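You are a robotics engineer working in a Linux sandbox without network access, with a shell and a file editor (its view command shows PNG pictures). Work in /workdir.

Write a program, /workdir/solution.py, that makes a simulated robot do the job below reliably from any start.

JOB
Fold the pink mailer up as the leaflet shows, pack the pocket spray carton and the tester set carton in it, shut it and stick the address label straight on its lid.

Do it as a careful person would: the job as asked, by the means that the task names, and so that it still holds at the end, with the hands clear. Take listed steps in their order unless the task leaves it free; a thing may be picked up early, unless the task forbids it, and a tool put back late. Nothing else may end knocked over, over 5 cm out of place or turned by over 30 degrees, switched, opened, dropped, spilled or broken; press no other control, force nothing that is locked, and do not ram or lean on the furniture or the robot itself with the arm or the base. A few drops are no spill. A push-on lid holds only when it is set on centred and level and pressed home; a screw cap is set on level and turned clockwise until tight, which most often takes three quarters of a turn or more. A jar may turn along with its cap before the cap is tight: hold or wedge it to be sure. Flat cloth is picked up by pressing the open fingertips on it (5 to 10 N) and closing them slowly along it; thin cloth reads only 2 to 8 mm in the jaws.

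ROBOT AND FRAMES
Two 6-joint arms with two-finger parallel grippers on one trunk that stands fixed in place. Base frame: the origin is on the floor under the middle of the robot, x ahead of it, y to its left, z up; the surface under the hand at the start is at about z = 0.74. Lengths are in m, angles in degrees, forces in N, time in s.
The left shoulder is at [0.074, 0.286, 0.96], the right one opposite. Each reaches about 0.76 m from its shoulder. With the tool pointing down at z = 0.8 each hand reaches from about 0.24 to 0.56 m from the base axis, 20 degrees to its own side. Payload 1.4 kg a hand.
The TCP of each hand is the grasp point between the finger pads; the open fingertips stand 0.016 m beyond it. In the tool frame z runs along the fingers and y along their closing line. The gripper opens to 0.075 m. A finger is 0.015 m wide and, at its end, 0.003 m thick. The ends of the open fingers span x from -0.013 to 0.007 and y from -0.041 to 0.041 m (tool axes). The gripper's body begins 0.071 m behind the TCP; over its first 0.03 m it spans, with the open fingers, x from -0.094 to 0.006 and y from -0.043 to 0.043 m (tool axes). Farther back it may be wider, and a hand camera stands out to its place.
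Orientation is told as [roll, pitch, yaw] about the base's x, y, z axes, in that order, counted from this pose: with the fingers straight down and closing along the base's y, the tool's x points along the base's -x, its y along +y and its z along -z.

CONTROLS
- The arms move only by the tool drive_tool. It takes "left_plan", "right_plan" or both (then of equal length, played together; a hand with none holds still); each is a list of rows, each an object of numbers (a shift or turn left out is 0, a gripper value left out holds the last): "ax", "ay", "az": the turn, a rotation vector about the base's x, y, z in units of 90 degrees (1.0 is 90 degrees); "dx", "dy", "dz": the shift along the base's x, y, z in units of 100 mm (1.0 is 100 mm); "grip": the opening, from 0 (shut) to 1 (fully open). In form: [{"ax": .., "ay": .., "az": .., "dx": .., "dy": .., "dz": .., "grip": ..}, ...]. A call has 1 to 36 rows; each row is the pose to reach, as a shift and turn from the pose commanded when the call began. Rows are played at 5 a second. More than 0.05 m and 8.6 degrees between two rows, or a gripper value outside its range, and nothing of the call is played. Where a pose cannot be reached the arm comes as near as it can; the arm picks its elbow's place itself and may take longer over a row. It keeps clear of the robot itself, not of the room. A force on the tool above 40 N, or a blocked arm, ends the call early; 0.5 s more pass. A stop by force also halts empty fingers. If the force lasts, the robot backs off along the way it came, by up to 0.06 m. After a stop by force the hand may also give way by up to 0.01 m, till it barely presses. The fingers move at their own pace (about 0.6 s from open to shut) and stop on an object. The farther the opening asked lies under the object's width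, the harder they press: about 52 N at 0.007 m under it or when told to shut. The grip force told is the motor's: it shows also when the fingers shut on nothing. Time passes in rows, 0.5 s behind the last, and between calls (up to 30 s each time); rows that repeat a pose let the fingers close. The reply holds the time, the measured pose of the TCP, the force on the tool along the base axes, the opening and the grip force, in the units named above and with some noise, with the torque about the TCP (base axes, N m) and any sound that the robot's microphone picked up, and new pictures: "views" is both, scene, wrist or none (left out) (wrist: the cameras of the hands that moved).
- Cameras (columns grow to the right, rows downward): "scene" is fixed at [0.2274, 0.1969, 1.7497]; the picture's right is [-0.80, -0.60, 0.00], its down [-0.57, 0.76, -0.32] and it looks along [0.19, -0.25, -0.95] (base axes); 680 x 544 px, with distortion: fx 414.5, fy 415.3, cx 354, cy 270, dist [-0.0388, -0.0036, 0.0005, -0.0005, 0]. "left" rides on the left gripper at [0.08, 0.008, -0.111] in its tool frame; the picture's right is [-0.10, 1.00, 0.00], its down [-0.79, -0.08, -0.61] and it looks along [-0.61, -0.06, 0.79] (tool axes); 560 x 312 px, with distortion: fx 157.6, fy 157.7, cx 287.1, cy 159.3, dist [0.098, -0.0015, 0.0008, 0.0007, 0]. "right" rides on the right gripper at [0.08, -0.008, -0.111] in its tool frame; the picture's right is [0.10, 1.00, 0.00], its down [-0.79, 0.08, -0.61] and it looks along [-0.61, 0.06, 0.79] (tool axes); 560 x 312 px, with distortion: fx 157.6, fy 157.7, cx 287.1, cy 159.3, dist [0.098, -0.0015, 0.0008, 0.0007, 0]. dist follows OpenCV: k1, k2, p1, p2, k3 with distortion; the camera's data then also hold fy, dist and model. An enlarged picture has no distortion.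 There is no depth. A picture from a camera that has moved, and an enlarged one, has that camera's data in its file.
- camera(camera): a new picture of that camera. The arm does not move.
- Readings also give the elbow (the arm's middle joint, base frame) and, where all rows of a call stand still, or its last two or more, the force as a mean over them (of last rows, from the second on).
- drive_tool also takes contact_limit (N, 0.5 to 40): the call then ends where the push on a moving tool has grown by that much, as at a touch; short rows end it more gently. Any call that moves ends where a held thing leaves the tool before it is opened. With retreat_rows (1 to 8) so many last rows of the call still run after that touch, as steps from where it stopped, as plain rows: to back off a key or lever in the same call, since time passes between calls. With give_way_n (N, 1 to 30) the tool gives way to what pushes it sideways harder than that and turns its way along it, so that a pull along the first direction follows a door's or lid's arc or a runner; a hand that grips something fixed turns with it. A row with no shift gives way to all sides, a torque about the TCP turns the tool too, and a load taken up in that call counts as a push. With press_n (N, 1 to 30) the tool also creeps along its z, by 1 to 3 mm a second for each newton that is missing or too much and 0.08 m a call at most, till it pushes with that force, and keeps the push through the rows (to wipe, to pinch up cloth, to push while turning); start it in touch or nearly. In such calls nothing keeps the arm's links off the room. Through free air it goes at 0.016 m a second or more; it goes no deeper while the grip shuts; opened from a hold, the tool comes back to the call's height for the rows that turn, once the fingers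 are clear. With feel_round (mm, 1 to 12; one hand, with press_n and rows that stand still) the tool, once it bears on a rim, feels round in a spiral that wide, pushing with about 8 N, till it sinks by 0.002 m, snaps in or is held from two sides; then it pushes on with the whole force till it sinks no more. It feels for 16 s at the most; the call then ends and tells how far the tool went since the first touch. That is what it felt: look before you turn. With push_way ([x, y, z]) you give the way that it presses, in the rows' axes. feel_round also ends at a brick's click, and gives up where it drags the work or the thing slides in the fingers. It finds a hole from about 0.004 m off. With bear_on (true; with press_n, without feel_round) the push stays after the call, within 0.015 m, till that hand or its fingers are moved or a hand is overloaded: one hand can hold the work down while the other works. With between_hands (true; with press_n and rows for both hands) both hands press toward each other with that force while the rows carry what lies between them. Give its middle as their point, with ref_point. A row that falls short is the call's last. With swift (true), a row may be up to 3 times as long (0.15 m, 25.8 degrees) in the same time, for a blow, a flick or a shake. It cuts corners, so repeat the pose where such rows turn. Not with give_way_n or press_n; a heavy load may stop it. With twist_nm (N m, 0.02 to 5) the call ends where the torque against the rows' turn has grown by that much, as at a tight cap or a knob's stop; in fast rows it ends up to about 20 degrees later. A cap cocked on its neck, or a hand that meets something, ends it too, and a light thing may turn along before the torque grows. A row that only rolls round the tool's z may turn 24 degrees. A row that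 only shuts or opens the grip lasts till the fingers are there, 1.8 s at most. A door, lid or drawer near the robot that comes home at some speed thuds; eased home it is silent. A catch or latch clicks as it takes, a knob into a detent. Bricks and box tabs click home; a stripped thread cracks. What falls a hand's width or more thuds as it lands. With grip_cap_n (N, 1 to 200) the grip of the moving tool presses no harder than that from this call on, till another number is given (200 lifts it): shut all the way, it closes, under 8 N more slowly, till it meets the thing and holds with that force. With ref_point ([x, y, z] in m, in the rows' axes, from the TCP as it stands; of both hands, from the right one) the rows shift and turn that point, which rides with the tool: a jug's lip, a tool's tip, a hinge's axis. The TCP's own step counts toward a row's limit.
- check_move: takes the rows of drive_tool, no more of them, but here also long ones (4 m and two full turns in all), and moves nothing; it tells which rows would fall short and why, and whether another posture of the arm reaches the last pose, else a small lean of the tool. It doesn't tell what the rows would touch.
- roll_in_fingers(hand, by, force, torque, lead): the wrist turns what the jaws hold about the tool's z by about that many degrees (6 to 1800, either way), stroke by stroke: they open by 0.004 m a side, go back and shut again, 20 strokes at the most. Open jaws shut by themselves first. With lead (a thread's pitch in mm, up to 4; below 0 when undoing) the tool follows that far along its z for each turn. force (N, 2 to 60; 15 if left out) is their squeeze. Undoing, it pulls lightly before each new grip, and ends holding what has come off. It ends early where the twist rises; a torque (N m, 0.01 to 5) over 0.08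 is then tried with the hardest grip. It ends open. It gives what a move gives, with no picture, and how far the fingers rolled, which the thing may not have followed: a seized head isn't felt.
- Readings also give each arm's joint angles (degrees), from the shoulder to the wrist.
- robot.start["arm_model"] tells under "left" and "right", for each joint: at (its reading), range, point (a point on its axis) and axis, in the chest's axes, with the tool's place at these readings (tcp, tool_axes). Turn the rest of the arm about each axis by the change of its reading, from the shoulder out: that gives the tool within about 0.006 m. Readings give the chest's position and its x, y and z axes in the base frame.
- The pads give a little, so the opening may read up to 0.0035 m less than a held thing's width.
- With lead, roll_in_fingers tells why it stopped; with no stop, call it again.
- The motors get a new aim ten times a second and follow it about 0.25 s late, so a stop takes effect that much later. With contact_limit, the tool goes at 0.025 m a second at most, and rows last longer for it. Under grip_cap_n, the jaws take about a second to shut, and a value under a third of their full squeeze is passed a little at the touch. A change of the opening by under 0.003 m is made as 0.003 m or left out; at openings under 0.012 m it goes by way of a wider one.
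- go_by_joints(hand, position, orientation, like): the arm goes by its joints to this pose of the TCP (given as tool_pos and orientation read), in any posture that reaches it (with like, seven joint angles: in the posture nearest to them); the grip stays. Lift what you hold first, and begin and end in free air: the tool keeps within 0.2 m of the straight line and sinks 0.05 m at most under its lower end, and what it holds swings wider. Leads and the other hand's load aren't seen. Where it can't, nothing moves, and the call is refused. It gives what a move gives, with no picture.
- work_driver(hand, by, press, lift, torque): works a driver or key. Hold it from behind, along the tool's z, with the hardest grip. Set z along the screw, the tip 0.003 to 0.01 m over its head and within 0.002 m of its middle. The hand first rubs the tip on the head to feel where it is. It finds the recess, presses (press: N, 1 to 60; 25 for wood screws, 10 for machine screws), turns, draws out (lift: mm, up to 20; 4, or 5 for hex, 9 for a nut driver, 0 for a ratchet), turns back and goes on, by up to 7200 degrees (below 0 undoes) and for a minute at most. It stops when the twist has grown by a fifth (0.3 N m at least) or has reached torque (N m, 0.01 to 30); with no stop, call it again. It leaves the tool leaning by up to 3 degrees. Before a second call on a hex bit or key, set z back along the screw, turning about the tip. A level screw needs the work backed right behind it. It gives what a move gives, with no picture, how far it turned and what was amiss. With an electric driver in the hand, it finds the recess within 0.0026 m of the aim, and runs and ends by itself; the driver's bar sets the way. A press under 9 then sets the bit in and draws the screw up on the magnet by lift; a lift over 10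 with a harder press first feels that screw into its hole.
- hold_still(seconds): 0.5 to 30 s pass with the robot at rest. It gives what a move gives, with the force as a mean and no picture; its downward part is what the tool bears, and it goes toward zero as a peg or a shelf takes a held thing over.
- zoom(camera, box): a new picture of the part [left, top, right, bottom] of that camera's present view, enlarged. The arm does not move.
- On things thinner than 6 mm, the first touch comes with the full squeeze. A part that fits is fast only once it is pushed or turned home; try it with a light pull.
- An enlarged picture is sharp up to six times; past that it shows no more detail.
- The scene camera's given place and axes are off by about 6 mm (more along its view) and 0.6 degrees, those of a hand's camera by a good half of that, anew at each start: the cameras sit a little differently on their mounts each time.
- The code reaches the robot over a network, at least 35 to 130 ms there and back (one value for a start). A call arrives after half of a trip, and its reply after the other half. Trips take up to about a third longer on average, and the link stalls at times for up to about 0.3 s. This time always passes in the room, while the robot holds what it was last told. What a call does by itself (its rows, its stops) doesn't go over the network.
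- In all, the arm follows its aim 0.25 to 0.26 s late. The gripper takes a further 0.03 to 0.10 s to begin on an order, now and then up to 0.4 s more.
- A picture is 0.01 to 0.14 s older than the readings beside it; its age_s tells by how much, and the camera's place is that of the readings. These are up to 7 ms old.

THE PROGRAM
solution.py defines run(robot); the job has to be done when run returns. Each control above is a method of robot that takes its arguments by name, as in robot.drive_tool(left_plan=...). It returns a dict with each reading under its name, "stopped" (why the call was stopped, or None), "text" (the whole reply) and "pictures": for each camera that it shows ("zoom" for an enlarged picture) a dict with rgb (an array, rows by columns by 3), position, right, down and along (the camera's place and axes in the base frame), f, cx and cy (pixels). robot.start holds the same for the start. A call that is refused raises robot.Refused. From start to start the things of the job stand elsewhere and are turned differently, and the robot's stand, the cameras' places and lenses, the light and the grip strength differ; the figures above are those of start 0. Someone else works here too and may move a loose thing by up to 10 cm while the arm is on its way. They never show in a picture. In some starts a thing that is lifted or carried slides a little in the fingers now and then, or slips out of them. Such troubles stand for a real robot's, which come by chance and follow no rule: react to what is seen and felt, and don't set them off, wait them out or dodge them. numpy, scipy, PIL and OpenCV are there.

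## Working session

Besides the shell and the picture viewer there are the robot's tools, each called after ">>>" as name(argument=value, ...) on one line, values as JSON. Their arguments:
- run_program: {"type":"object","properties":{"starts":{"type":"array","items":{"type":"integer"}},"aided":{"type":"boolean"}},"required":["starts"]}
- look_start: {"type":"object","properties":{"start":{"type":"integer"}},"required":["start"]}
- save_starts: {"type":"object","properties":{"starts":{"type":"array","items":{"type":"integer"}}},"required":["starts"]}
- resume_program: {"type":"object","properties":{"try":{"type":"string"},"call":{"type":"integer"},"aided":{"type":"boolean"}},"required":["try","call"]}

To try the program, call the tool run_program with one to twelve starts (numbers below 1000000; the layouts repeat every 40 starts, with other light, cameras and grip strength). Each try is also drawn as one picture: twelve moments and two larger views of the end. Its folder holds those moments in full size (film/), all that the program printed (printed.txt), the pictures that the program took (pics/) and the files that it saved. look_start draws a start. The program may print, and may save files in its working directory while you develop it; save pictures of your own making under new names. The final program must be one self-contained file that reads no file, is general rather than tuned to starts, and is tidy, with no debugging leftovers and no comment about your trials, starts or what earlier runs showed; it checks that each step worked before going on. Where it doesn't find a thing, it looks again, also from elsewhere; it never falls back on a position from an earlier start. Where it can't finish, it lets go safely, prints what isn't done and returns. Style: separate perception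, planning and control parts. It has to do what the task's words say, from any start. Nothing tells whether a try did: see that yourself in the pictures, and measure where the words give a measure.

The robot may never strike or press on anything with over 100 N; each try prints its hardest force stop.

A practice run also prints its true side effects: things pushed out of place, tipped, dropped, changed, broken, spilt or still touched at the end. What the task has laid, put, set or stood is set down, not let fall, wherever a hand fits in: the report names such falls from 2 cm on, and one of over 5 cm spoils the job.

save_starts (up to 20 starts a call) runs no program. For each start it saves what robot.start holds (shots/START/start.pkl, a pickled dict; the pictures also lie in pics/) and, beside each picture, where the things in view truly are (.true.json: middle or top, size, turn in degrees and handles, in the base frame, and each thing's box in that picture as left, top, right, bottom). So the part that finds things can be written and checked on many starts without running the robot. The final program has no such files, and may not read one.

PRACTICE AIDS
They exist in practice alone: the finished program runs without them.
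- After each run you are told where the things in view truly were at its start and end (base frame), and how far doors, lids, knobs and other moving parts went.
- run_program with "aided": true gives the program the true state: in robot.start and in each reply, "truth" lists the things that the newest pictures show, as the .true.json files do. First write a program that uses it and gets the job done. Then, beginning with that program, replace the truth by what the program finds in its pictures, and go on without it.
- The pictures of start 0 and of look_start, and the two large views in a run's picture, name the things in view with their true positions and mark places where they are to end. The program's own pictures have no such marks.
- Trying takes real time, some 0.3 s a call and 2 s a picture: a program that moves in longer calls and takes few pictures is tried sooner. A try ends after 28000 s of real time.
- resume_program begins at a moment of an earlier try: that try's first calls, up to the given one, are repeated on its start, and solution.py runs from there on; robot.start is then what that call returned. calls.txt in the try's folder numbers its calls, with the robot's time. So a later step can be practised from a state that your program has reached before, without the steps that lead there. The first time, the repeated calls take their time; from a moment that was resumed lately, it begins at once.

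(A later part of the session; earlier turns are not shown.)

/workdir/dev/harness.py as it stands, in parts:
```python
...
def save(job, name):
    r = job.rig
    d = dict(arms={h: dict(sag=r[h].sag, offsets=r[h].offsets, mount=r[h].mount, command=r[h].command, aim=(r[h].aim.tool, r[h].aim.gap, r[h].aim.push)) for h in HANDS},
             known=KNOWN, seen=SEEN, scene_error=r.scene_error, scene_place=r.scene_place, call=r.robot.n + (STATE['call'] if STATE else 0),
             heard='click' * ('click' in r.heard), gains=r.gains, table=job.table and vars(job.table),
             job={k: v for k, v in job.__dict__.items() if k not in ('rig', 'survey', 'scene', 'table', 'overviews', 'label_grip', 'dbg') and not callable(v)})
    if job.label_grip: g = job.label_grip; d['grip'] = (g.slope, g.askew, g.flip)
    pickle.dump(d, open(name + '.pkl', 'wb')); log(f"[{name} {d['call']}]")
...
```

>>> run_program(starts=[26,27,28,29,30,31,32,33,34,35])

```text
start 26: the program ran to its end; ended at 1201 s after 530 calls; force stops 0; side effects: none; picture: runs/209_start26/film.png
truly, at the start (base frame, m): pink mailer middle [0.416, -0.021, 0.741], turned -159.0 degrees; pocket spray carton middle [0.302, 0.334, 0.749], turned -2.0 degrees; pink mailer inside top [0.417, -0.025, 0.742], turned -159.0 degrees; tester set carton middle [0.371, 0.182, 0.748], turned 162.0 degrees; address label middle [0.243, -0.269, 0.815], turned -84.0 degrees; pink mailer right inner wall middle [0.247, -0.085, 0.741], turned to -0.0 degrees (shut 90.0, open 0.0); pink mailer right wall top middle [0.277, -0.074, 0.741], turned to -0.0 degrees (shut 90.0, open 0.0); pink mailer right outer wall middle [0.307, -0.062, 0.741], turned to -0.0 degrees (shut 90.0, open 0.0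); pink mailer right front ear middle [0.288, 0.015, 0.741], turned to -0.0 degrees (shut 90.0, open 0.0); pink mailer right back ear middle [0.344, -0.133, 0.741], turned to 0.0 degrees (shut 90.0, open 0.0); label feeder middle [0.285, -0.265, 0.777], turned -84.0 degrees; pink mailer right lid wing middle [0.38, -0.206, 0.741], turned to 0.0 degrees (shut 90.0, open 0.0); pink mailer front wall middle [0.388, 0.054, 0.741], turned to 0.0 degrees (shut 90.0, open 0.0); pink mailer back wall middle [0.444, -0.097, 0.741], turned to -0.0 degrees (shut 90.0, open 0.0); pink mailer left front ear middle [0.488, 0.09, 0.741], turned to -0.0 degrees (shut 90.0, open 0.0); pink mailer lid middle [0.472, -0.171, 0.741], turned to -0.0 degrees (shut 90.0, open 0.0)
truly, at the end (base frame, m): pink mailer middle [0.41, -0.003, 0.741], turned -91.0 degrees; address label middle [0.413, -0.022, 0.799], turned -90.0 degrees; label feeder middle [0.285, -0.265, 0.777], turned -84.0 degrees
truly, parts that move: pink mailer right inner wall turns from 90 (shut) to 0 (open) degrees: -0 at the start, -0 to 108.9 on the way, 86.4 at the end; pink mailer right wall top turns from 90 (shut) to 0 (open) degrees: -0 at the start, -0 to 93.1 on the way, 92.9 at the end; pink mailer right outer wall turns from 90 (shut) to 0 (open) degrees: -0 at the start, -0.1 to 90.2 on the way, 89.5 at the end; pink mailer right front ear turns from 90 (shut) to 0 (open) degrees: -0 at the start, -19 to 142.9 on the way, 89.4 at the end; pink mailer right back ear turns from 90 (shut) to 0 (open) degrees: 0 at the start, -7.2 to 146.4 on the way, 89.5 at the end; pink mailer right lid wing turns from 90 (shut) to 0 (open) degrees: 0 at the start, -1.5 to 169 on the way, 100.1 at the end; pink mailer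 front wall turns from 90 (shut) to 0 (open) degrees: 0 at the start, 0 to 144.5 on the way, 89.4 at the end; pink mailer back wall turns from 90 (shut) to 0 (open) degrees: -0 at the start, -0.2 to 139.6 on the way, 91 at the end

start 27: the program ran to its end; ended at 1181 s after 523 calls; force stops 0; side effects: none; picture: runs/209_start27/film.png
truly, at the start (base frame, m): pink mailer middle [0.302, 0.029, 0.741], turned -91.0 degrees; pocket spray carton middle [0.359, 0.295, 0.749], turned -60.0 degrees; pink mailer inside top [0.306, 0.029, 0.742], turned -91.0 degrees; tester set carton middle [0.491, 0.245, 0.748], turned 108.0 degrees; address label middle [0.411, -0.364, 0.815], turned -60.0 degrees; pink mailer right outer wall middle [0.3, -0.087, 0.741], turned to -0.0 degrees (shut 90.0, open 0.0); pink mailer right wall top middle [0.3, -0.119, 0.741], turned to -0.0 degrees (shut 90.0, open 0.0); pink mailer right back ear middle [0.379, -0.078, 0.741], turned to 0.0 degrees (shut 90.0, open 0.0); pink mailer right inner wall middle [0.299, -0.15, 0.741], turned to -0.0 degrees (shut 90.0, open 0.0); pink mailer left inner wall middle [0.304, 0.209, 0.741], turned to -0.0 degrees (shut 90.0, open 0.0); pink mailer left wall top middle [0.304, 0.178, 0.741], turned to -0.0 degrees (shut 90.0, open 0.0); pink mailer right front ear middle [0.221, -0.076, 0.741], turned to -0.0 degrees (shut 90.0, open 0.0); pink mailer left back ear middle [0.382, 0.135, 0.741], turned to 0.0 degrees (shut 90.0, open 0.0); pink mailer left outer wall middle [0.303, 0.146, 0.741], turned to -0.0 degrees (shut 90.0, open 0.0); pink mailer back wall middle [0.382, 0.028, 0.741], turned to -0.0 degrees (shut 90.0, open 0.0); pink mailer right lid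 wing middle [0.461, -0.072, 0.741], turned to 0.0 degrees (shut 90.0, open 0.0)
truly, at the end (base frame, m): pink mailer middle [0.365, -0.013, 0.741], turned -81.0 degrees; address label middle [0.372, -0.032, 0.799], turned -81.0 degrees; label feeder middle [0.449, -0.343, 0.777], turned -60.0 degrees; pink mailer right wall top middle [0.378, -0.096, 0.8], turned to 94.9 degrees (shut 90.0, open 0.0); pink mailer right outer wall middle [0.378, -0.099, 0.771], turned to 89.6 degrees (shut 90.0, open 0.0); pink mailer right inner wall middle [0.377, -0.093, 0.771], turned to 84.4 degrees (shut 90.0, open 0.0); pink mailer right lid wing middle [0.377, -0.085, 0.776], turned to 101.9 degrees (shut 90.0, open 0.0)
truly, parts that move: pink mailer right outer wall turns from 90 (shut) to 0 (open) degrees: -0 at the start, -0.1 to 90.2 on the way, 89.6 at the end; pink mailer right wall top turns from 90 (shut) to 0 (open) degrees: -0 at the start, -0.9 to 95.3 on the way, 94.9 at the end; pink mailer right back ear turns from 90 (shut) to 0 (open) degrees: 0 at the start, -3.6 to 150.4 on the way, 89.5 at the end; pink mailer right inner wall turns from 90 (shut) to 0 (open) degrees: -0 at the start, -0 to 109.2 on the way, 84.4 at the end; pink mailer left inner wall turns from 90 (shut) to 0 (open) degrees: -0 at the start, -0 to 110 on the way, 93.7 at the end; pink mailer left wall top turns from 90 (shut) to 0 (open) degrees: -0 at the start, -0.1 to 99.6 on the way, 85.5 at the end; pink mailer right front ear turns from 90 (shut) to 0 (open) degrees: -0 at the start, -13.1 to 139.1 on the way, 89.4 at the end; pink mailer left back ear turns from 90 (shut) to 0 (open) degrees: 0 at the start, -3.6 to 136 on the way, 89.5 at the end

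start 28: the program ran to its end; ended at 1349 s after 606 calls; force stops 0; side effects: none; picture: runs/209_start28/film.png
truly, at the start (base frame, m): pink mailer middle [0.465, -0.128, 0.741], turned -104.0 degrees; pocket spray carton middle [0.349, 0.185, 0.749], turned 156.0 degrees; pink mailer inside top [0.469, -0.129, 0.742], turned -104.0 degrees; tester set carton middle [0.565, 0.138, 0.748], turned 167.0 degrees; address label middle [0.372, -0.464, 0.815], turned -72.0 degrees; pink mailer right front ear middle [0.362, -0.212, 0.741], turned to -0.0 degrees (shut 90.0, open 0.0); pink mailer right outer wall middle [0.436, -0.241, 0.741], turned to -0.0 degrees (shut 90.0, open 0.0); pink mailer right wall top middle [0.428, -0.272, 0.741], turned to -0.0 degrees (shut 90.0, open 0.0); pink mailer front wall middle [0.387, -0.108, 0.741], turned to 0.0 degrees (shut 90.0, open 0.0); pink mailer right inner wall middle [0.42, -0.303, 0.741], turned to -0.0 degrees (shut 90.0, open 0.0); pink mailer right back ear middle [0.515, -0.251, 0.741], turned to 0.0 degrees (shut 90.0, open 0.0); pink mailer back wall middle [0.543, -0.148, 0.741], turned to -0.0 degrees (shut 90.0, open 0.0); pink mailer left front ear middle [0.415, -0.006, 0.741], turned to -0.0 degrees (shut 90.0, open 0.0); label feeder middle [0.413, -0.451, 0.777], turned -72.0 degrees; pink mailer left outer wall middle [0.494, -0.015, 0.741], turned to -0.0 degrees (shut 90.0, open 0.0); pink mailer right lid wing middle [0.596, -0.264, 0.741], turned to 0.0 degrees (shut 90.0, open 0.0)
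truly, at the end (base frame, m): address label middle [0.365, -0.032, 0.799], turned -82.0 degrees; label feeder middle [0.413, -0.451, 0.777], turned -72.0 degrees; pink mailer right wall top middle [0.372, -0.096, 0.8], turned to 93.2 degrees (shut 90.0, open 0.0); pink mailer right outer wall middle [0.373, -0.098, 0.771], turned to 89.5 degrees (shut 90.0, open 0.0); pink mailer right inner wall middle [0.372, -0.092, 0.771], turned to 86.1 degrees (shut 90.0, open 0.0); pink mailer right lid wing middle [0.371, -0.084, 0.776], turned to 101.6 degrees (shut 90.0, open 0.0)
truly, parts that move: pink mailer right front ear turns from 90 (shut) to 0 (open) degrees: -0 at the start, -24.4 to 138.4 on the way, 89.4 at the end; pink mailer right outer wall turns from 90 (shut) to 0 (open) degrees: -0 at the start, -0.1 to 90.3 on the way, 89.5 at the end; pink mailer right wall top turns from 90 (shut) to 0 (open) degrees: -0 at the start, -0.1 to 93.4 on the way, 93.2 at the end; pink mailer front wall turns from 90 (shut) to 0 (open) degrees: 0 at the start, 0 to 146.4 on the way, 89.3 at the end; pink mailer right inner wall turns from 90 (shut) to 0 (open) degrees: -0 at the start, -0.1 to 108.9 on the way, 86.1 at the end; pink mailer right back ear turns from 90 (shut) to 0 (open) degrees: 0 at the start, -4.6 to 147.1 on the way, 89.5 at the end; pink mailer back wall turns from 90 (shut) to 0 (open) degrees: -0 at the start, -0.1 to 138.3 on the way, 91.1 at the end; pink mailer left front ear turns from 90 (shut) to 0 (open) degrees: -0 at the start, -24.4 to 137.9 on the way, 89.4 at the end

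start 29: the program ran to its end; ended at 1206 s after 531 calls; force stops 0; side effects: none; picture: runs/209_start29/film.png
truly, at the start (base frame, m): pink mailer middle [0.468, -0.038, 0.741], turned -117.0 degrees; pocket spray carton middle [0.527, 0.278, 0.749], turned 60.0 degrees; pink mailer inside top [0.471, -0.04, 0.742], turned -117.0 degrees; tester set carton middle [0.343, 0.198, 0.748], turned -106.0 degrees; address label middle [0.342, -0.363, 0.815], turned -86.0 degrees; pink mailer right front ear middle [0.349, -0.097, 0.741], turned to -0.0 degrees (shut 90.0, open 0.0); pink mailer right inner wall middle [0.386, -0.198, 0.741], turned to -0.0 degrees (shut 90.0, open 0.0); pink mailer right wall top middle [0.4, -0.17, 0.741], turned to -0.0 degrees (shut 90.0, open 0.0); pink mailer right outer wall middle [0.415, -0.142, 0.741], turned to -0.0 degrees (shut 90.0, open 0.0); pink mailer front wall middle [0.396, -0.002, 0.741], turned to 0.0 degrees (shut 90.0, open 0.0); label feeder middle [0.385, -0.361, 0.777], turned -86.0 degrees; pink mailer right back ear middle [0.489, -0.169, 0.741], turned to 0.0 degrees (shut 90.0, open 0.0); pink mailer left front ear middle [0.446, 0.093, 0.741], turned to -0.0 degrees (shut 90.0, open 0.0); pink mailer back wall middle [0.539, -0.075, 0.741], turned to -0.0 degrees (shut 90.0, open 0.0); pink mailer right lid wing middle [0.565, -0.199, 0.741], turned to 0.0 degrees (shut 90.0, open 0.0); pink mailer left outer wall middle [0.521, 0.066, 0.741], turned to -0.0 degrees (shut 90.0, open 0.0)
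truly, at the end (base frame, m): pink mailer middle [0.387, -0.001, 0.741], turned -93.0 degrees; address label middle [0.387, -0.023, 0.799], turned -94.0 degrees; label feeder middle [0.385, -0.361, 0.777], turned -86.0 degrees; pink mailer left wall top middle [0.392, 0.083, 0.8], turned to 85.7 degrees (shut 90.0, open 0.0)
truly, parts that move: pink mailer right front ear turns from 90 (shut) to 0 (open) degrees: -0 at the start, -19.3 to 140.6 on the way, 89.4 at the end; pink mailer right inner wall turns from 90 (shut) to 0 (open) degrees: -0 at the start, -0 to 110 on the way, 85 at the end; pink mailer right wall top turns from 90 (shut) to 0 (open) degrees: -0 at the start, -0.3 to 94.8 on the way, 94.3 at the end; pink mailer right outer wall turns from 90 (shut) to 0 (open) degrees: -0 at the start, -0.1 to 90.4 on the way, 89.6 at the end; pink mailer front wall turns from 90 (shut) to 0 (open) degrees: 0 at the start, 0 to 144.6 on the way, 89.3 at the end; pink mailer right back ear turns from 90 (shut) to 0 (open) degrees: 0 at the start, -5 to 147.6 on the way, 89.5 at the end; pink mailer left front ear turns from 90 (shut) to 0 (open) degrees: -0 at the start, -19.3 to 136.2 on the way, 89.4 at the end; pink mailer back wall turns from 90 (shut) to 0 (open) degrees: -0 at the start, -0.1 to 138.5 on the way, 91.1 at the end

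start 30: the program ran to its end; ended at 1187 s after 523 calls; force stops 0; side effects: none; picture: runs/209_start30/film.png
truly, at the start (base frame, m): pink mailer middle [0.412, -0.054, 0.741], turned -71.0 degrees; pocket spray carton middle [0.57, 0.224, 0.749], turned -11.0 degrees; pink mailer inside top [0.415, -0.053, 0.742], turned -71.0 degrees; tester set carton middle [0.423, 0.218, 0.748], turned -119.0 degrees; address label middle [0.564, -0.316, 0.815], turned -128.0 degrees; pink mailer right front ear middle [0.371, -0.181, 0.741], turned to -0.0 degrees (shut 90.0, open 0.0); pink mailer front wall middle [0.336, -0.08, 0.741], turned to 0.0 degrees (shut 90.0, open 0.0); pink mailer right outer wall middle [0.449, -0.165, 0.741], turned to -0.0 degrees (shut 90.0, open 0.0); pink mailer right wall top middle [0.459, -0.195, 0.741], turned to -0.0 degrees (shut 90.0, open 0.0); pink mailer right inner wall middle [0.469, -0.225, 0.741], turned to -0.0 degrees (shut 90.0, open 0.0); pink mailer right back ear middle [0.52, -0.13, 0.741], turned to 0.0 degrees (shut 90.0, open 0.0); pink mailer back wall middle [0.488, -0.029, 0.741], turned to -0.0 degrees (shut 90.0, open 0.0); pink mailer left front ear middle [0.303, 0.021, 0.741], turned to -0.0 degrees (shut 90.0, open 0.0); pink mailer left outer wall middle [0.374, 0.056, 0.741], turned to -0.0 degrees (shut 90.0, open 0.0); pink mailer right lid wing middle [0.595, -0.097, 0.741], turned to 0.0 degrees (shut 90.0, open 0.0); pink mailer left wall top middle [0.364, 0.086, 0.741], turned to -0.0 degrees (shut 90.0, open 0.0)
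truly, at the end (base frame, m): pink mailer middle [0.387, 0.009, 0.741], turned -92.0 degrees; address label middle [0.379, -0.012, 0.799], turned -91.0 degrees; label feeder middle [0.597, -0.343, 0.777], turned -128.0 degrees; pink mailer right wall top middle [0.385, -0.076, 0.8], turned to 94.9 degrees (shut 90.0, open 0.0); pink mailer left wall top middle [0.39, 0.093, 0.8], turned to 83.6 degrees (shut 90.0, open 0.0)
truly, parts that move: pink mailer right front ear turns from 90 (shut) to 0 (open) degrees: -0 at the start, -16.7 to 139.9 on the way, 89.4 at the end; pink mailer front wall turns from 90 (shut) to 0 (open) degrees: 0 at the start, -0.1 to 143.7 on the way, 89.4 at the end; pink mailer right outer wall turns from 90 (shut) to 0 (open) degrees: -0 at the start, -0 to 90.4 on the way, 89.6 at the end; pink mailer right wall top turns from 90 (shut) to 0 (open) degrees: -0 at the start, -0 to 95.2 on the way, 94.9 at the end; pink mailer right inner wall turns from 90 (shut) to 0 (open) degrees: -0 at the start, -0 to 111 on the way, 84.4 at the end; pink mailer right back ear turns from 90 (shut) to 0 (open) degrees: 0 at the start, -5.3 to 148.3 on the way, 89.5 at the end; pink mailer back wall turns from 90 (shut) to 0 (open) degrees: -0 at the start, -0.2 to 138.6 on the way, 91.1 at the end; pink mailer left front ear turns from 90 (shut) to 0 (open) degrees: -0 at the start, -16.7 to 141.1 on the way, 89.4 at the end

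start 31: the program ran to its end; ended at 1263 s after 565 calls; force stops 0; side effects: none; picture: runs/209_start31/film.png
truly, at the start (base frame, m): pink mailer middle [0.291, 0.099, 0.741], turned -81.0 degrees; pocket spray carton middle [0.488, 0.299, 0.749], turned -158.0 degrees; pink mailer inside top [0.295, 0.1, 0.742], turned -81.0 degrees; tester set carton middle [0.271, 0.388, 0.748], turned -125.0 degrees; address label middle [0.437, -0.254, 0.815], turned -89.0 degrees; pink mailer right outer wall middle [0.31, -0.016, 0.741], turned to -0.0 degrees (shut 90.0, open 0.0); pink mailer right front ear middle [0.23, -0.019, 0.741], turned to -0.0 degrees (shut 90.0, open 0.0); pink mailer right wall top middle [0.315, -0.047, 0.741], turned to -0.0 degrees (shut 90.0, open 0.0); pink mailer right inner wall middle [0.32, -0.078, 0.741], turned to -0.0 degrees (shut 90.0, open 0.0); pink mailer right back ear middle [0.386, 0.007, 0.741], turned to 0.0 degrees (shut 90.0, open 0.0); pink mailer front wall middle [0.212, 0.086, 0.741], turned to 0.0 degrees (shut 90.0, open 0.0); pink mailer back wall middle [0.37, 0.112, 0.741], turned to -0.0 degrees (shut 90.0, open 0.0); pink mailer left inner wall middle [0.261, 0.277, 0.741], turned to -0.0 degrees (shut 90.0, open 0.0); pink mailer left wall top middle [0.267, 0.246, 0.741], turned to -0.0 degrees (shut 90.0, open 0.0); pink mailer right lid wing middle [0.465, 0.028, 0.741], turned to 0.0 degrees (shut 90.0, open 0.0); pink mailer left back ear middle [0.351, 0.217, 0.741], turned to 0.0 degrees (shut 90.0, open 0.0)
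truly, at the end (base frame, m): pink mailer middle [0.41, 0.01, 0.741], turned -90.0 degrees; address label middle [0.412, -0.013, 0.799], turned -90.0 degrees; label feeder middle [0.48, -0.254, 0.777], turned -89.0 degrees
truly, parts that move: pink mailer right outer wall turns from 90 (shut) to 0 (open) degrees: -0 at the start, -0.1 to 90 on the way, 89.6 at the end; pink mailer right front ear turns from 90 (shut) to 0 (open) degrees: -0 at the start, -14.6 to 137.5 on the way, 89.4 at the end; pink mailer right wall top turns from 90 (shut) to 0 (open) degrees: -0 at the start, -0.2 to 95.4 on the way, 95 at the end; pink mailer right inner wall turns from 90 (shut) to 0 (open) degrees: -0 at the start, -0 to 108.3 on the way, 84.3 at the end; pink mailer right back ear turns from 90 (shut) to 0 (open) degrees: 0 at the start, -5.6 to 148.5 on the way, 89.5 at the end; pink mailer front wall turns from 90 (shut) to 0 (open) degrees: 0 at the start, 0 to 143.3 on the way, 89.4 at the end; pink mailer back wall turns from 90 (shut) to 0 (open) degrees: -0 at the start, -0.1 to 138.8 on the way, 91 at the end; pink mailer left inner wall turns from 90 (shut) to 0 (open) degrees: -0 at the start, -0 to 110.6 on the way, 88.4 at the end

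start 32: the program ran to its end; ended at 1117 s after 502 calls; force stops 0; side effects: none; picture: runs/209_start32/film.png
truly, at the start (base frame, m): pink mailer middle [0.49, -0.059, 0.741], turned 169.0 degrees; pocket spray carton middle [0.315, 0.189, 0.749], turned 63.0 degrees; pink mailer inside top [0.489, -0.062, 0.742], turned 169.0 degrees; tester set carton middle [0.555, 0.239, 0.748], turned 180.0 degrees; address label middle [0.31, -0.417, 0.815], turned -111.0 degrees; pink mailer right lid wing middle [0.361, -0.196, 0.741], turned to 0.0 degrees (shut 90.0, open 0.0); pink mailer right back ear middle [0.37, -0.115, 0.741], turned to 0.0 degrees (shut 90.0, open 0.0); pink mailer lid middle [0.458, -0.215, 0.741], turned to -0.0 degrees (shut 90.0, open 0.0); pink mailer back wall middle [0.474, -0.138, 0.741], turned to -0.0 degrees (shut 90.0, open 0.0); pink mailer right front ear middle [0.401, 0.04, 0.741], turned to -0.0 degrees (shut 90.0, open 0.0); pink mailer tuck flap middle [0.443, -0.289, 0.741], turned to -0.0 degrees (shut 90.0, open 0.0); pink mailer right outer wall middle [0.375, -0.035, 0.741], turned to -0.0 degrees (shut 90.0, open 0.0); pink mailer right wall top middle [0.344, -0.029, 0.741], turned to -0.0 degrees (shut 90.0, open 0.0); pink mailer right inner wall middle [0.313, -0.023, 0.741], turned to -0.0 degrees (shut 90.0, open 0.0); pink mailer front wall middle [0.505, 0.02, 0.741], turned to 0.0 degrees (shut 90.0, open 0.0); pink mailer left lid wing middle [0.555, -0.235, 0.741], turned to 0.0 degrees (shut 90.0, open 0.0)
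truly, at the end (base frame, m): pink mailer middle [0.398, 0.004, 0.741], turned -92.0 degrees; address label middle [0.401, -0.015, 0.799], turned -92.0 degrees; label feeder middle [0.35, -0.433, 0.777], turned -111.0 degrees
truly, parts that move: pink mailer right lid wing turns from 90 (shut) to 0 (open) degrees: 0 at the start, 0 to 171.9 on the way, 102 at the end; pink mailer right back ear turns from 90 (shut) to 0 (open) degrees: 0 at the start, -4.5 to 146.6 on the way, 89.5 at the end; pink mailer lid turns from 90 (shut) to 0 (open) degrees: -0 at the start, -14 to 91.5 on the way, 91.4 at the end; pink mailer back wall turns from 90 (shut) to 0 (open) degrees: -0 at the start, -0.1 to 138.2 on the way, 91.1 at the end; pink mailer right front ear turns from 90 (shut) to 0 (open) degrees: -0 at the start, -22.4 to 141 on the way, 89.4 at the end; pink mailer tuck flap turns from 90 (shut) to 0 (open) degrees: -0 at the start, -3 to 114.9 on the way, 88.1 at the end; pink mailer right outer wall turns from 90 (shut) to 0 (open) degrees: -0 at the start, -0.1 to 90.4 on the way, 89.6 at the end; pink mailer right wall top turns from 90 (shut) to 0 (open) degrees: -0 at the start, -0.6 to 98.2 on the way, 95.1 at the end

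start 33: the program ran to its end; ended at 1088 s after 489 calls; force stops 0; side effects: none; picture: runs/209_start33/film.png
truly, at the start (base frame, m): pink mailer middle [0.363, 0.03, 0.741], turned -92.0 degrees; pocket spray carton middle [0.437, 0.344, 0.749], turned -29.0 degrees; pink mailer inside top [0.367, 0.03, 0.742], turned -92.0 degrees; tester set carton middle [0.592, 0.186, 0.748], turned 152.0 degrees; address label middle [0.566, -0.275, 0.815], turned -116.0 degrees; pink mailer right front ear middle [0.281, -0.074, 0.741], turned to -0.0 degrees (shut 90.0, open 0.0); pink mailer right outer wall middle [0.36, -0.086, 0.741], turned to -0.0 degrees (shut 90.0, open 0.0); pink mailer right wall top middle [0.359, -0.118, 0.741], turned to -0.0 degrees (shut 90.0, open 0.0); pink mailer left inner wall middle [0.368, 0.21, 0.741], turned to 0.0 degrees (shut 90.0, open 0.0); pink mailer right inner wall middle [0.358, -0.15, 0.741], turned to -0.0 degrees (shut 90.0, open 0.0); pink mailer front wall middle [0.283, 0.033, 0.741], turned to -0.0 degrees (shut 90.0, open 0.0); pink mailer left wall top middle [0.367, 0.179, 0.741], turned to -0.0 degrees (shut 90.0, open 0.0); pink mailer left outer wall middle [0.366, 0.147, 0.741], turned to -0.0 degrees (shut 90.0, open 0.0); pink mailer left front ear middle [0.287, 0.139, 0.741], turned to -0.0 degrees (shut 90.0, open 0.0); pink mailer right back ear middle [0.439, -0.078, 0.741], turned to 0.0 degrees (shut 90.0, open 0.0); pink mailer left back ear middle [0.445, 0.134, 0.741], turned to 0.0 degrees (shut 90.0, open 0.0)
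truly, at the end (base frame, m): pink mailer middle [0.409, 0.005, 0.741], turned -95.0 degrees; address label middle [0.408, -0.017, 0.799], turned -95.0 degrees; label feeder middle [0.605, -0.293, 0.777], turned -116.0 degrees; pink mailer left wall top middle [0.416, 0.089, 0.8], turned to 85.8 degrees (shut 90.0, open 0.0); pink mailer right wall top middle [0.402, -0.079, 0.8], turned to 93.2 degrees (shut 90.0, open 0.0)
truly, parts that move: pink mailer right front ear turns from 90 (shut) to 0 (open) degrees: -0 at the start, -15.9 to 138.1 on the way, 89.4 at the end; pink mailer right outer wall turns from 90 (shut) to 0 (open) degrees: -0 at the start, -0 to 90.1 on the way, 89.5 at the end; pink mailer right wall top turns from 90 (shut) to 0 (open) degrees: -0 at the start, -0 to 93.8 on the way, 93.2 at the end; pink mailer left inner wall turns from 90 (shut) to 0 (open) degrees: 0 at the start, 0 to 109.1 on the way, 93.5 at the end; pink mailer right inner wall turns from 90 (shut) to 0 (open) degrees: -0 at the start, -0 to 109.9 on the way, 86.1 at the end; pink mailer front wall turns from 90 (shut) to 0 (open) degrees: -0 at the start, -0 to 143.6 on the way, 89.3 at the end; pink mailer left wall top turns from 90 (shut) to 0 (open) degrees: -0 at the start, -0.1 to 88.7 on the way, 85.8 at the end; pink mailer left outer wall turns from 90 (shut) to 0 (open) degrees: -0 at the start, -0 to 89.9 on the way, 89.5 at the end

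start 34: the program ran to its end; ended at 1106 s after 481 calls; force stops 0; side effects: none; picture: runs/209_start34/film.png
truly, at the start (base frame, m): pink mailer middle [0.407, 0.049, 0.741], turned -105.0 degrees; pocket spray carton middle [0.615, 0.271, 0.749], turned -4.0 degrees; pink mailer inside top [0.41, 0.048, 0.742], turned -105.0 degrees; tester set carton middle [0.617, 0.374, 0.748], turned -16.0 degrees; address label middle [0.561, -0.236, 0.815], turned -85.0 degrees; pink mailer right front ear middle [0.303, -0.034, 0.741], turned to -0.0 degrees (shut 90.0, open 0.0); pink mailer right inner wall middle [0.36, -0.125, 0.741], turned to -0.0 degrees (shut 90.0, open 0.0); pink mailer right wall top middle [0.368, -0.095, 0.741], turned to -0.0 degrees (shut 90.0, open 0.0); pink mailer right outer wall middle [0.377, -0.064, 0.741], turned to -0.0 degrees (shut 90.0, open 0.0); pink mailer front wall middle [0.329, 0.069, 0.741], turned to 0.0 degrees (shut 90.0, open 0.0); pink mailer right back ear middle [0.456, -0.075, 0.741], turned to 0.0 degrees (shut 90.0, open 0.0); pink mailer back wall middle [0.485, 0.028, 0.741], turned to -0.0 degrees (shut 90.0, open 0.0); pink mailer right lid wing middle [0.536, -0.088, 0.741], turned to 0.0 degrees (shut 90.0, open 0.0); pink mailer left front ear middle [0.358, 0.172, 0.741], turned to -0.0 degrees (shut 90.0, open 0.0); pink mailer left outer wall middle [0.436, 0.161, 0.741], turned to -0.0 degrees (shut 90.0, open 0.0); pink mailer lid middle [0.561, 0.008, 0.741], turned to -0.0 degrees (shut 90.0, open 0.0)
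truly, at the end (base frame, m): pink mailer middle [0.411, 0.002, 0.741], turned -91.0 degrees; address label middle [0.418, -0.017, 0.799], turned -90.0 degrees
truly, parts that move: pink mailer right front ear turns from 90 (shut) to 0 (open) degrees: -0 at the start, -20.2 to 142.9 on the way, 89.4 at the end; pink mailer right inner wall turns from 90 (shut) to 0 (open) degrees: -0 at the start, -0 to 108.7 on the way, 84.1 at the end; pink mailer right wall top turns from 90 (shut) to 0 (open) degrees: -0 at the start, -0 to 97 on the way, 95.2 at the end; pink mailer right outer wall turns from 90 (shut) to 0 (open) degrees: -0 at the start, -0 to 90.3 on the way, 89.6 at the end; pink mailer front wall turns from 90 (shut) to 0 (open) degrees: 0 at the start, 0 to 144.9 on the way, 89.4 at the end; pink mailer right back ear turns from 90 (shut) to 0 (open) degrees: 0 at the start, -6 to 145.6 on the way, 89.5 at the end; pink mailer back wall turns from 90 (shut) to 0 (open) degrees: -0 at the start, -0.2 to 139 on the way, 91 at the end; pink mailer right lid wing turns from 90 (shut) to 0 (open) degrees: 0 at the start, 0 to 171.9 on the way, 102 at the end

start 35: the program ran to its end; ended at 1110 s after 484 calls; force stops 0; side effects: none; picture: runs/209_start35/film.png
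truly, at the start (base frame, m): pink mailer middle [0.313, -0.035, 0.741], turned -116.0 degrees; pocket spray carton middle [0.263, 0.187, 0.749], turned -31.0 degrees; pink mailer inside top [0.316, -0.037, 0.742], turned -116.0 degrees; tester set carton middle [0.558, 0.204, 0.748], turned -35.0 degrees; address label middle [0.356, -0.425, 0.815], turned -106.0 degrees; pink mailer right back ear middle [0.337, -0.166, 0.741], turned to 0.0 degrees (shut 90.0, open 0.0); pink mailer right lid wing middle [0.413, -0.195, 0.741], turned to 0.0 degrees (shut 90.0, open 0.0); pink mailer right outer wall middle [0.261, -0.14, 0.741], turned to -0.0 degrees (shut 90.0, open 0.0); pink mailer right wall top middle [0.247, -0.169, 0.741], turned to -0.0 degrees (shut 90.0, open 0.0); pink mailer right inner wall middle [0.233, -0.197, 0.741], turned to -0.0 degrees (shut 90.0, open 0.0); pink mailer back wall middle [0.385, -0.071, 0.741], turned to -0.0 degrees (shut 90.0, open 0.0); pink mailer lid middle [0.456, -0.106, 0.741], turned to -0.0 degrees (shut 90.0, open 0.0); pink mailer left front ear middle [0.289, 0.095, 0.741], turned to -0.0 degrees (shut 90.0, open 0.0); pink mailer right front ear middle [0.195, -0.096, 0.741], turned to -0.0 degrees (shut 90.0, open 0.0); pink mailer tuck flap middle [0.524, -0.139, 0.741], turned to -0.0 degrees (shut 90.0, open 0.0); pink mailer front wall middle [0.241, 0.0, 0.741], turned to 0.0 degrees (shut 90.0, open 0.0)
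truly, at the end (base frame, m): pink mailer middle [0.416, -0.01, 0.741], turned -93.0 degrees; address label middle [0.416, -0.032, 0.799], turned -93.0 degrees; label feeder middle [0.397, -0.437, 0.777], turned -106.0 degrees; pink mailer right wall top middle [0.411, -0.094, 0.8], turned to 95.1 degrees (shut 90.0, open 0.0)
truly, parts that move: pink mailer right back ear turns from 90 (shut) to 0 (open) degrees: 0 at the start, -7.4 to 143 on the way, 89.5 at the end; pink mailer right lid wing turns from 90 (shut) to 0 (open) degrees: 0 at the start, 0 to 172 on the way, 102.1 at the end; pink mailer right outer wall turns from 90 (shut) to 0 (open) degrees: -0 at the start, -0 to 89.9 on the way, 89.6 at the end; pink mailer right wall top turns from 90 (shut) to 0 (open) degrees: -0 at the start, -0 to 95.5 on the way, 95.1 at the end; pink mailer right inner wall turns from 90 (shut) to 0 (open) degrees: -0 at the start, -0 to 109.3 on the way, 84.2 at the end; pink mailer back wall turns from 90 (shut) to 0 (open) degrees: -0 at the start, -0 to 139.7 on the way, 91 at the end; pink mailer lid turns from 90 (shut) to 0 (open) degrees: -0 at the start, -15.1 to 91.5 on the way, 91.5 at the end; pink mailer left front ear turns from 90 (shut) to 0 (open) degrees: -0 at the start, -14.8 to 141.7 on the way, 89.4 at the end
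```

```bash
cd /workdir; cp solution.py final_209.py; for n in 26 27 28 29 30 31 32 33 34 35; do echo "$n: $(cat runs/209_start$n/printed.txt | head -3)"; done; ls runs/209_start26 runs/209_start26/film; python -c "
from PIL import Image; print(Image.open('/workdir/runs/209_start26/film.png').size)"
```

```text
26: 
27: 
28: 
29: 
30: 
31: 
32: 
33: 
34: 
35: 
runs/209_start26:
calls.txt
film
film.png
pics
printed.txt
solution.py

runs/209_start26/film:
00_0s.png
01_50s.png
02_101s.png
03_149s.png
04_208s.png
05_317s.png
06_419s.png
07_539s.png
08_651s.png
09_802s.png
10_996s.png
11_1201s.png
(1280, 1000)
```

View /workdir/runs/209_start26/film.png

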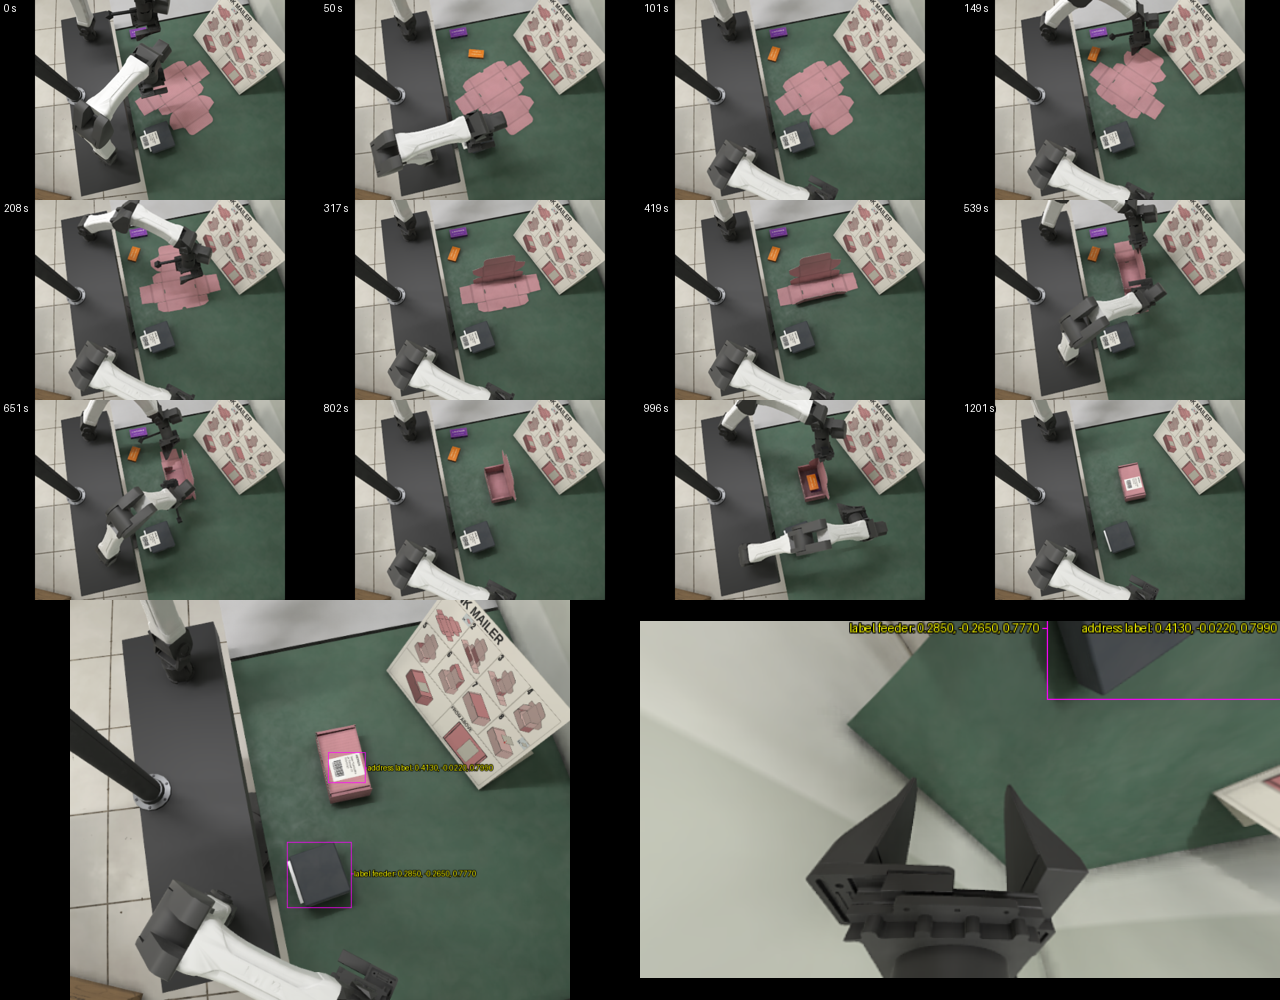

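```bash
cd /workdir; cat > dev/ends.py <<'E'
import sys, glob, json, numpy as np
from PIL import Image, ImageDraw
tiles = []
for d in sys.argv[1:]:
    f = sorted(glob.glob(d + '/film/*.png'))[-1]; im = Image.open(f).convert('RGB'); a = np.asarray(im).astype(int)
    im = im.resize((320, 320 * im.height // im.width), Image.LANCZOS); ImageDraw.Draw(im).text((3, 3), d.split('/')[-1], fill=(255, 255, 0)); tiles.append(im)
w, h = tiles[0].size; cols = 4; M = Image.new('RGB', (w * cols, h * -(-len(tiles) // cols)))
for k, t in enumerate(tiles): M.paste(t, (k % cols * w, k // cols * h))
M.save('/tmp/m.png'); print(M.size)
E
python dev/ends.py runs/209_start{26,27,28,29,30,31,32,33,34,35}; ls runs/209_start27/pics | grep png | tail -40 | tr '\n' ' '
```

```text
(1280, 600)
366_left.png 370_left.png 388_left.png 397_left.png 400_left.png 403_left.png 406_left.png 409_left.png 415_left.png 422_left.png 425_left.png 428_left.png 431_left.png 437_left.png 443_left.png 449_right.png 452_right.png 455_right.png 458_right.png 465_left.png 473_left.png 481_left.png 484_left.png 487_left.png 491_left.png 496_right.png 503_right.png 518_left.png 521_left.png 524_left.png 538_left.png 543_right.png 546_right.png 549_right.png 551_right.png 554_right.png 556_zoom.png 562_right.png 565_right.png 571_right.png 
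```

View /tmp/m.png

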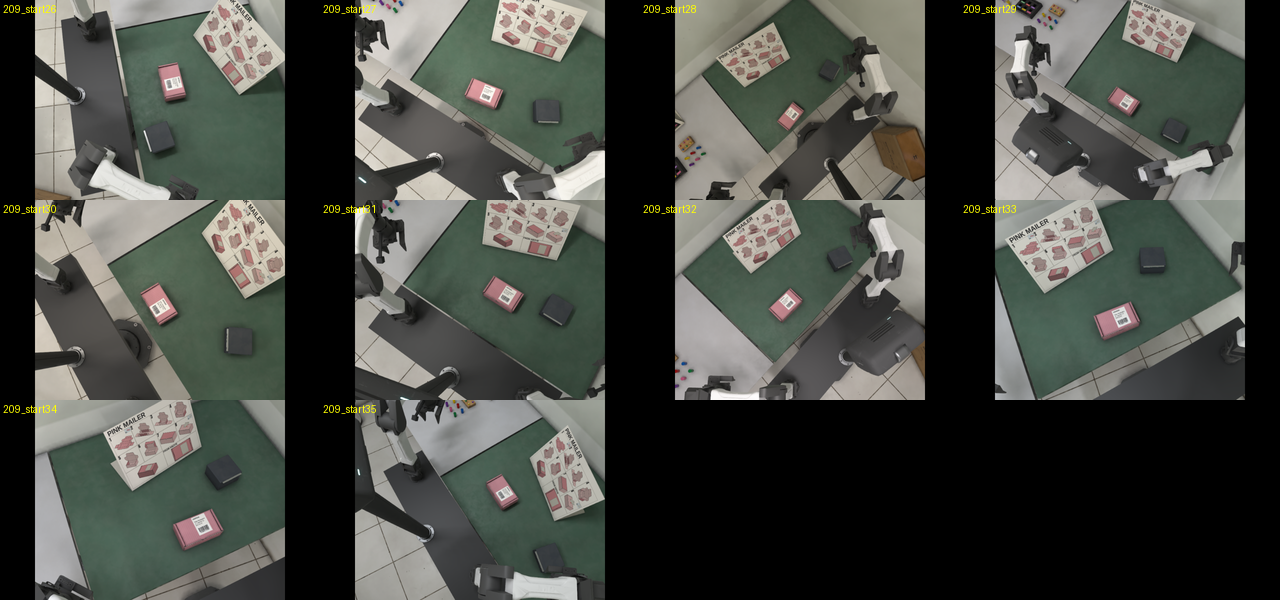

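```bash
cd /workdir; cat > dev/inside.py <<'E'
import sys, glob, numpy as np, cv2
from PIL import Image, ImageDraw
tiles = []
for d in sys.argv[1:]:
    fs = sorted(glob.glob(d + '/pics/*.png'))
    def score(f):
        h = cv2.cvtColor(cv2.imread(f), cv2.COLOR_BGR2HSV).astype(int)
        o = (h[..., 0] > 7) & (h[..., 0] < 20) & (h[..., 1] > 170) & (h[..., 2] > 90); p = (h[..., 0] > 125) & (h[..., 0] < 150) & (h[..., 1] > 120) & (h[..., 2] > 40)
        return min(o.sum(), 4 * p.sum())
    for f in (max(fs[-27:-10], key=score), fs[-3]):
        im = Image.open(f).convert('RGB'); im = im.crop((130, 0, 430, 220)) if im.width == 560 else im.resize((300, 220))
        ImageDraw.Draw(im).text((3, 3), d.split('start')[-1] + ' ' + f.split('/')[-1], fill=(255, 255, 0)); tiles.append(im)
w, h = tiles[0].size; cols = 4; M = Image.new('RGB', (w * cols, h * -(-len(tiles) // cols)))
for k, t in enumerate(tiles): M.paste(t, (k % cols * w, k // cols * h))
M.save('/tmp/m.png'); print(M.size)
E
python dev/inside.py runs/209_start{26,27,28,29,30,31,32,33,34,35}
```

```text
(1200, 1100)
```

View /tmp/m.png

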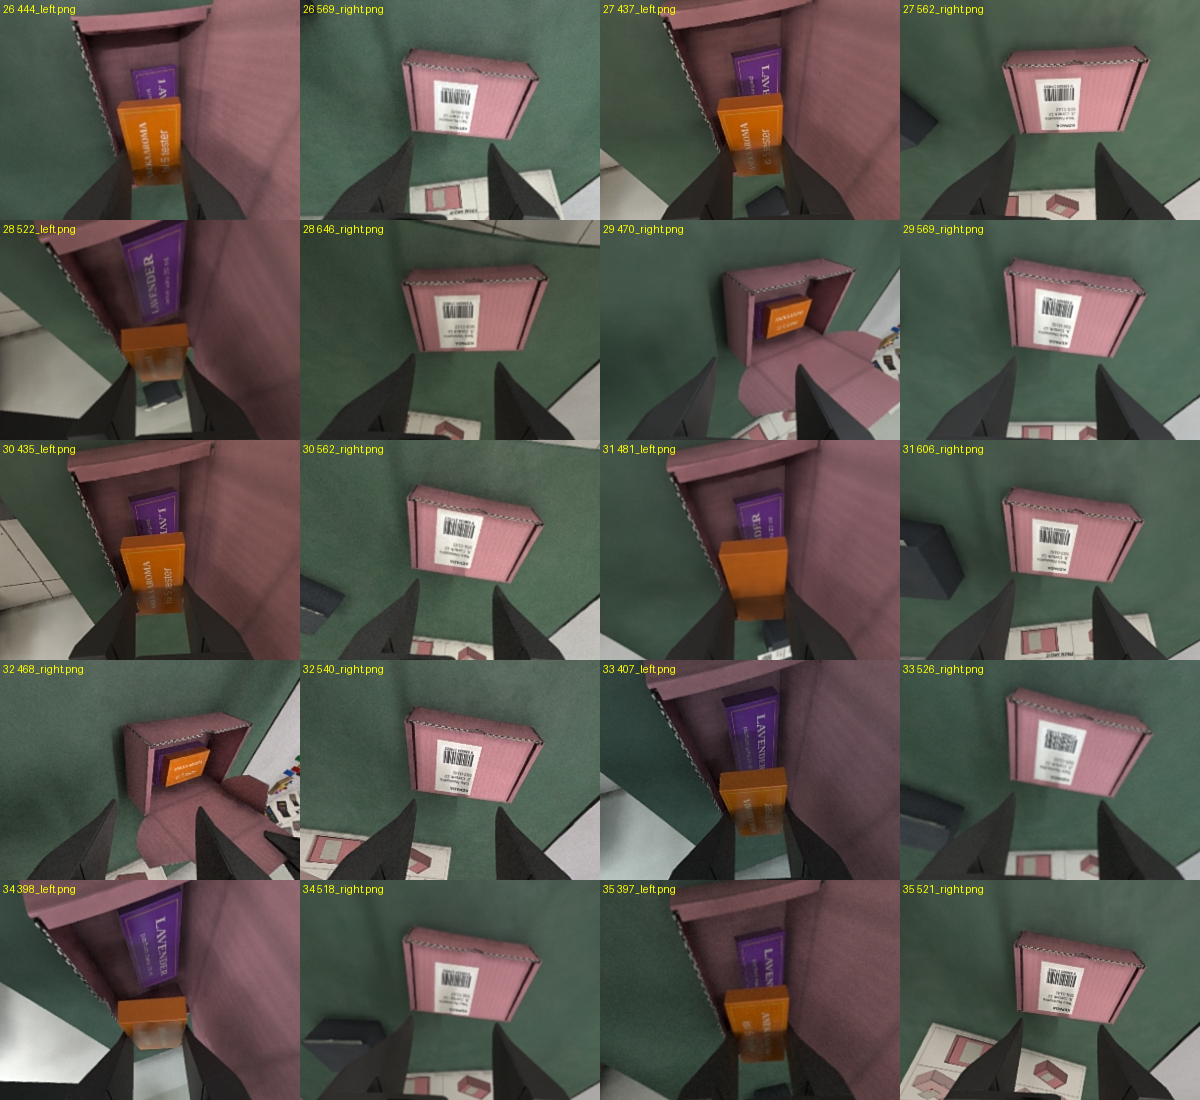

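```bash
cd /workdir; grep -h -v "s \(camera\|check_move\|drive_tool\|zoom\|go_by_joints\|hold_still\)$" runs/209_start*/calls.txt | head; ls runs/209_start31/pics | grep png | tr '\n' ' ' | cut -c1-900; ls *.png dev/*.png 2>/dev/null | head -20; grep -l . /tmp/*leaf* 2>/dev/null
```

```text
000_left.png 000_right.png 000_scene.png 006_scene.png 007_zoom.png 011_left.png 014_left.png 022_right.png 025_right.png 030_scene.png 034_right.png 037_scene.png 038_scene.png 042_left.png 046_left.png 060_left.png 087_scene.png 088_scene.png 107_scene.png 108_scene.png 109_scene.png 110_zoom.png 113_left.png 114_zoom.png 118_left.png 121_left.png 124_left.png 125_zoom.png 129_left.png 135_right.png 136_zoom.png 139_right.png 142_right.png 146_right.png 147_zoom.png 150_right.png 154_scene.png 157_right.png 160_right.png 165_left.png 183_scene.png 184_zoom.png 187_right.png 193_left.png 196_left.png 201_right.png 225_scene.png 226_zoom.png 229_right.png 230_scene.png 235_left.png 238_left.png 246_left.png 249_left.png 255_right.png 262_right.png 269_left.png 272_left.png 277_right.png 285_right.png 288_right.png 293_right.png 310_right.png 314_right.png 320_scene.png 326_right.png 329_
```

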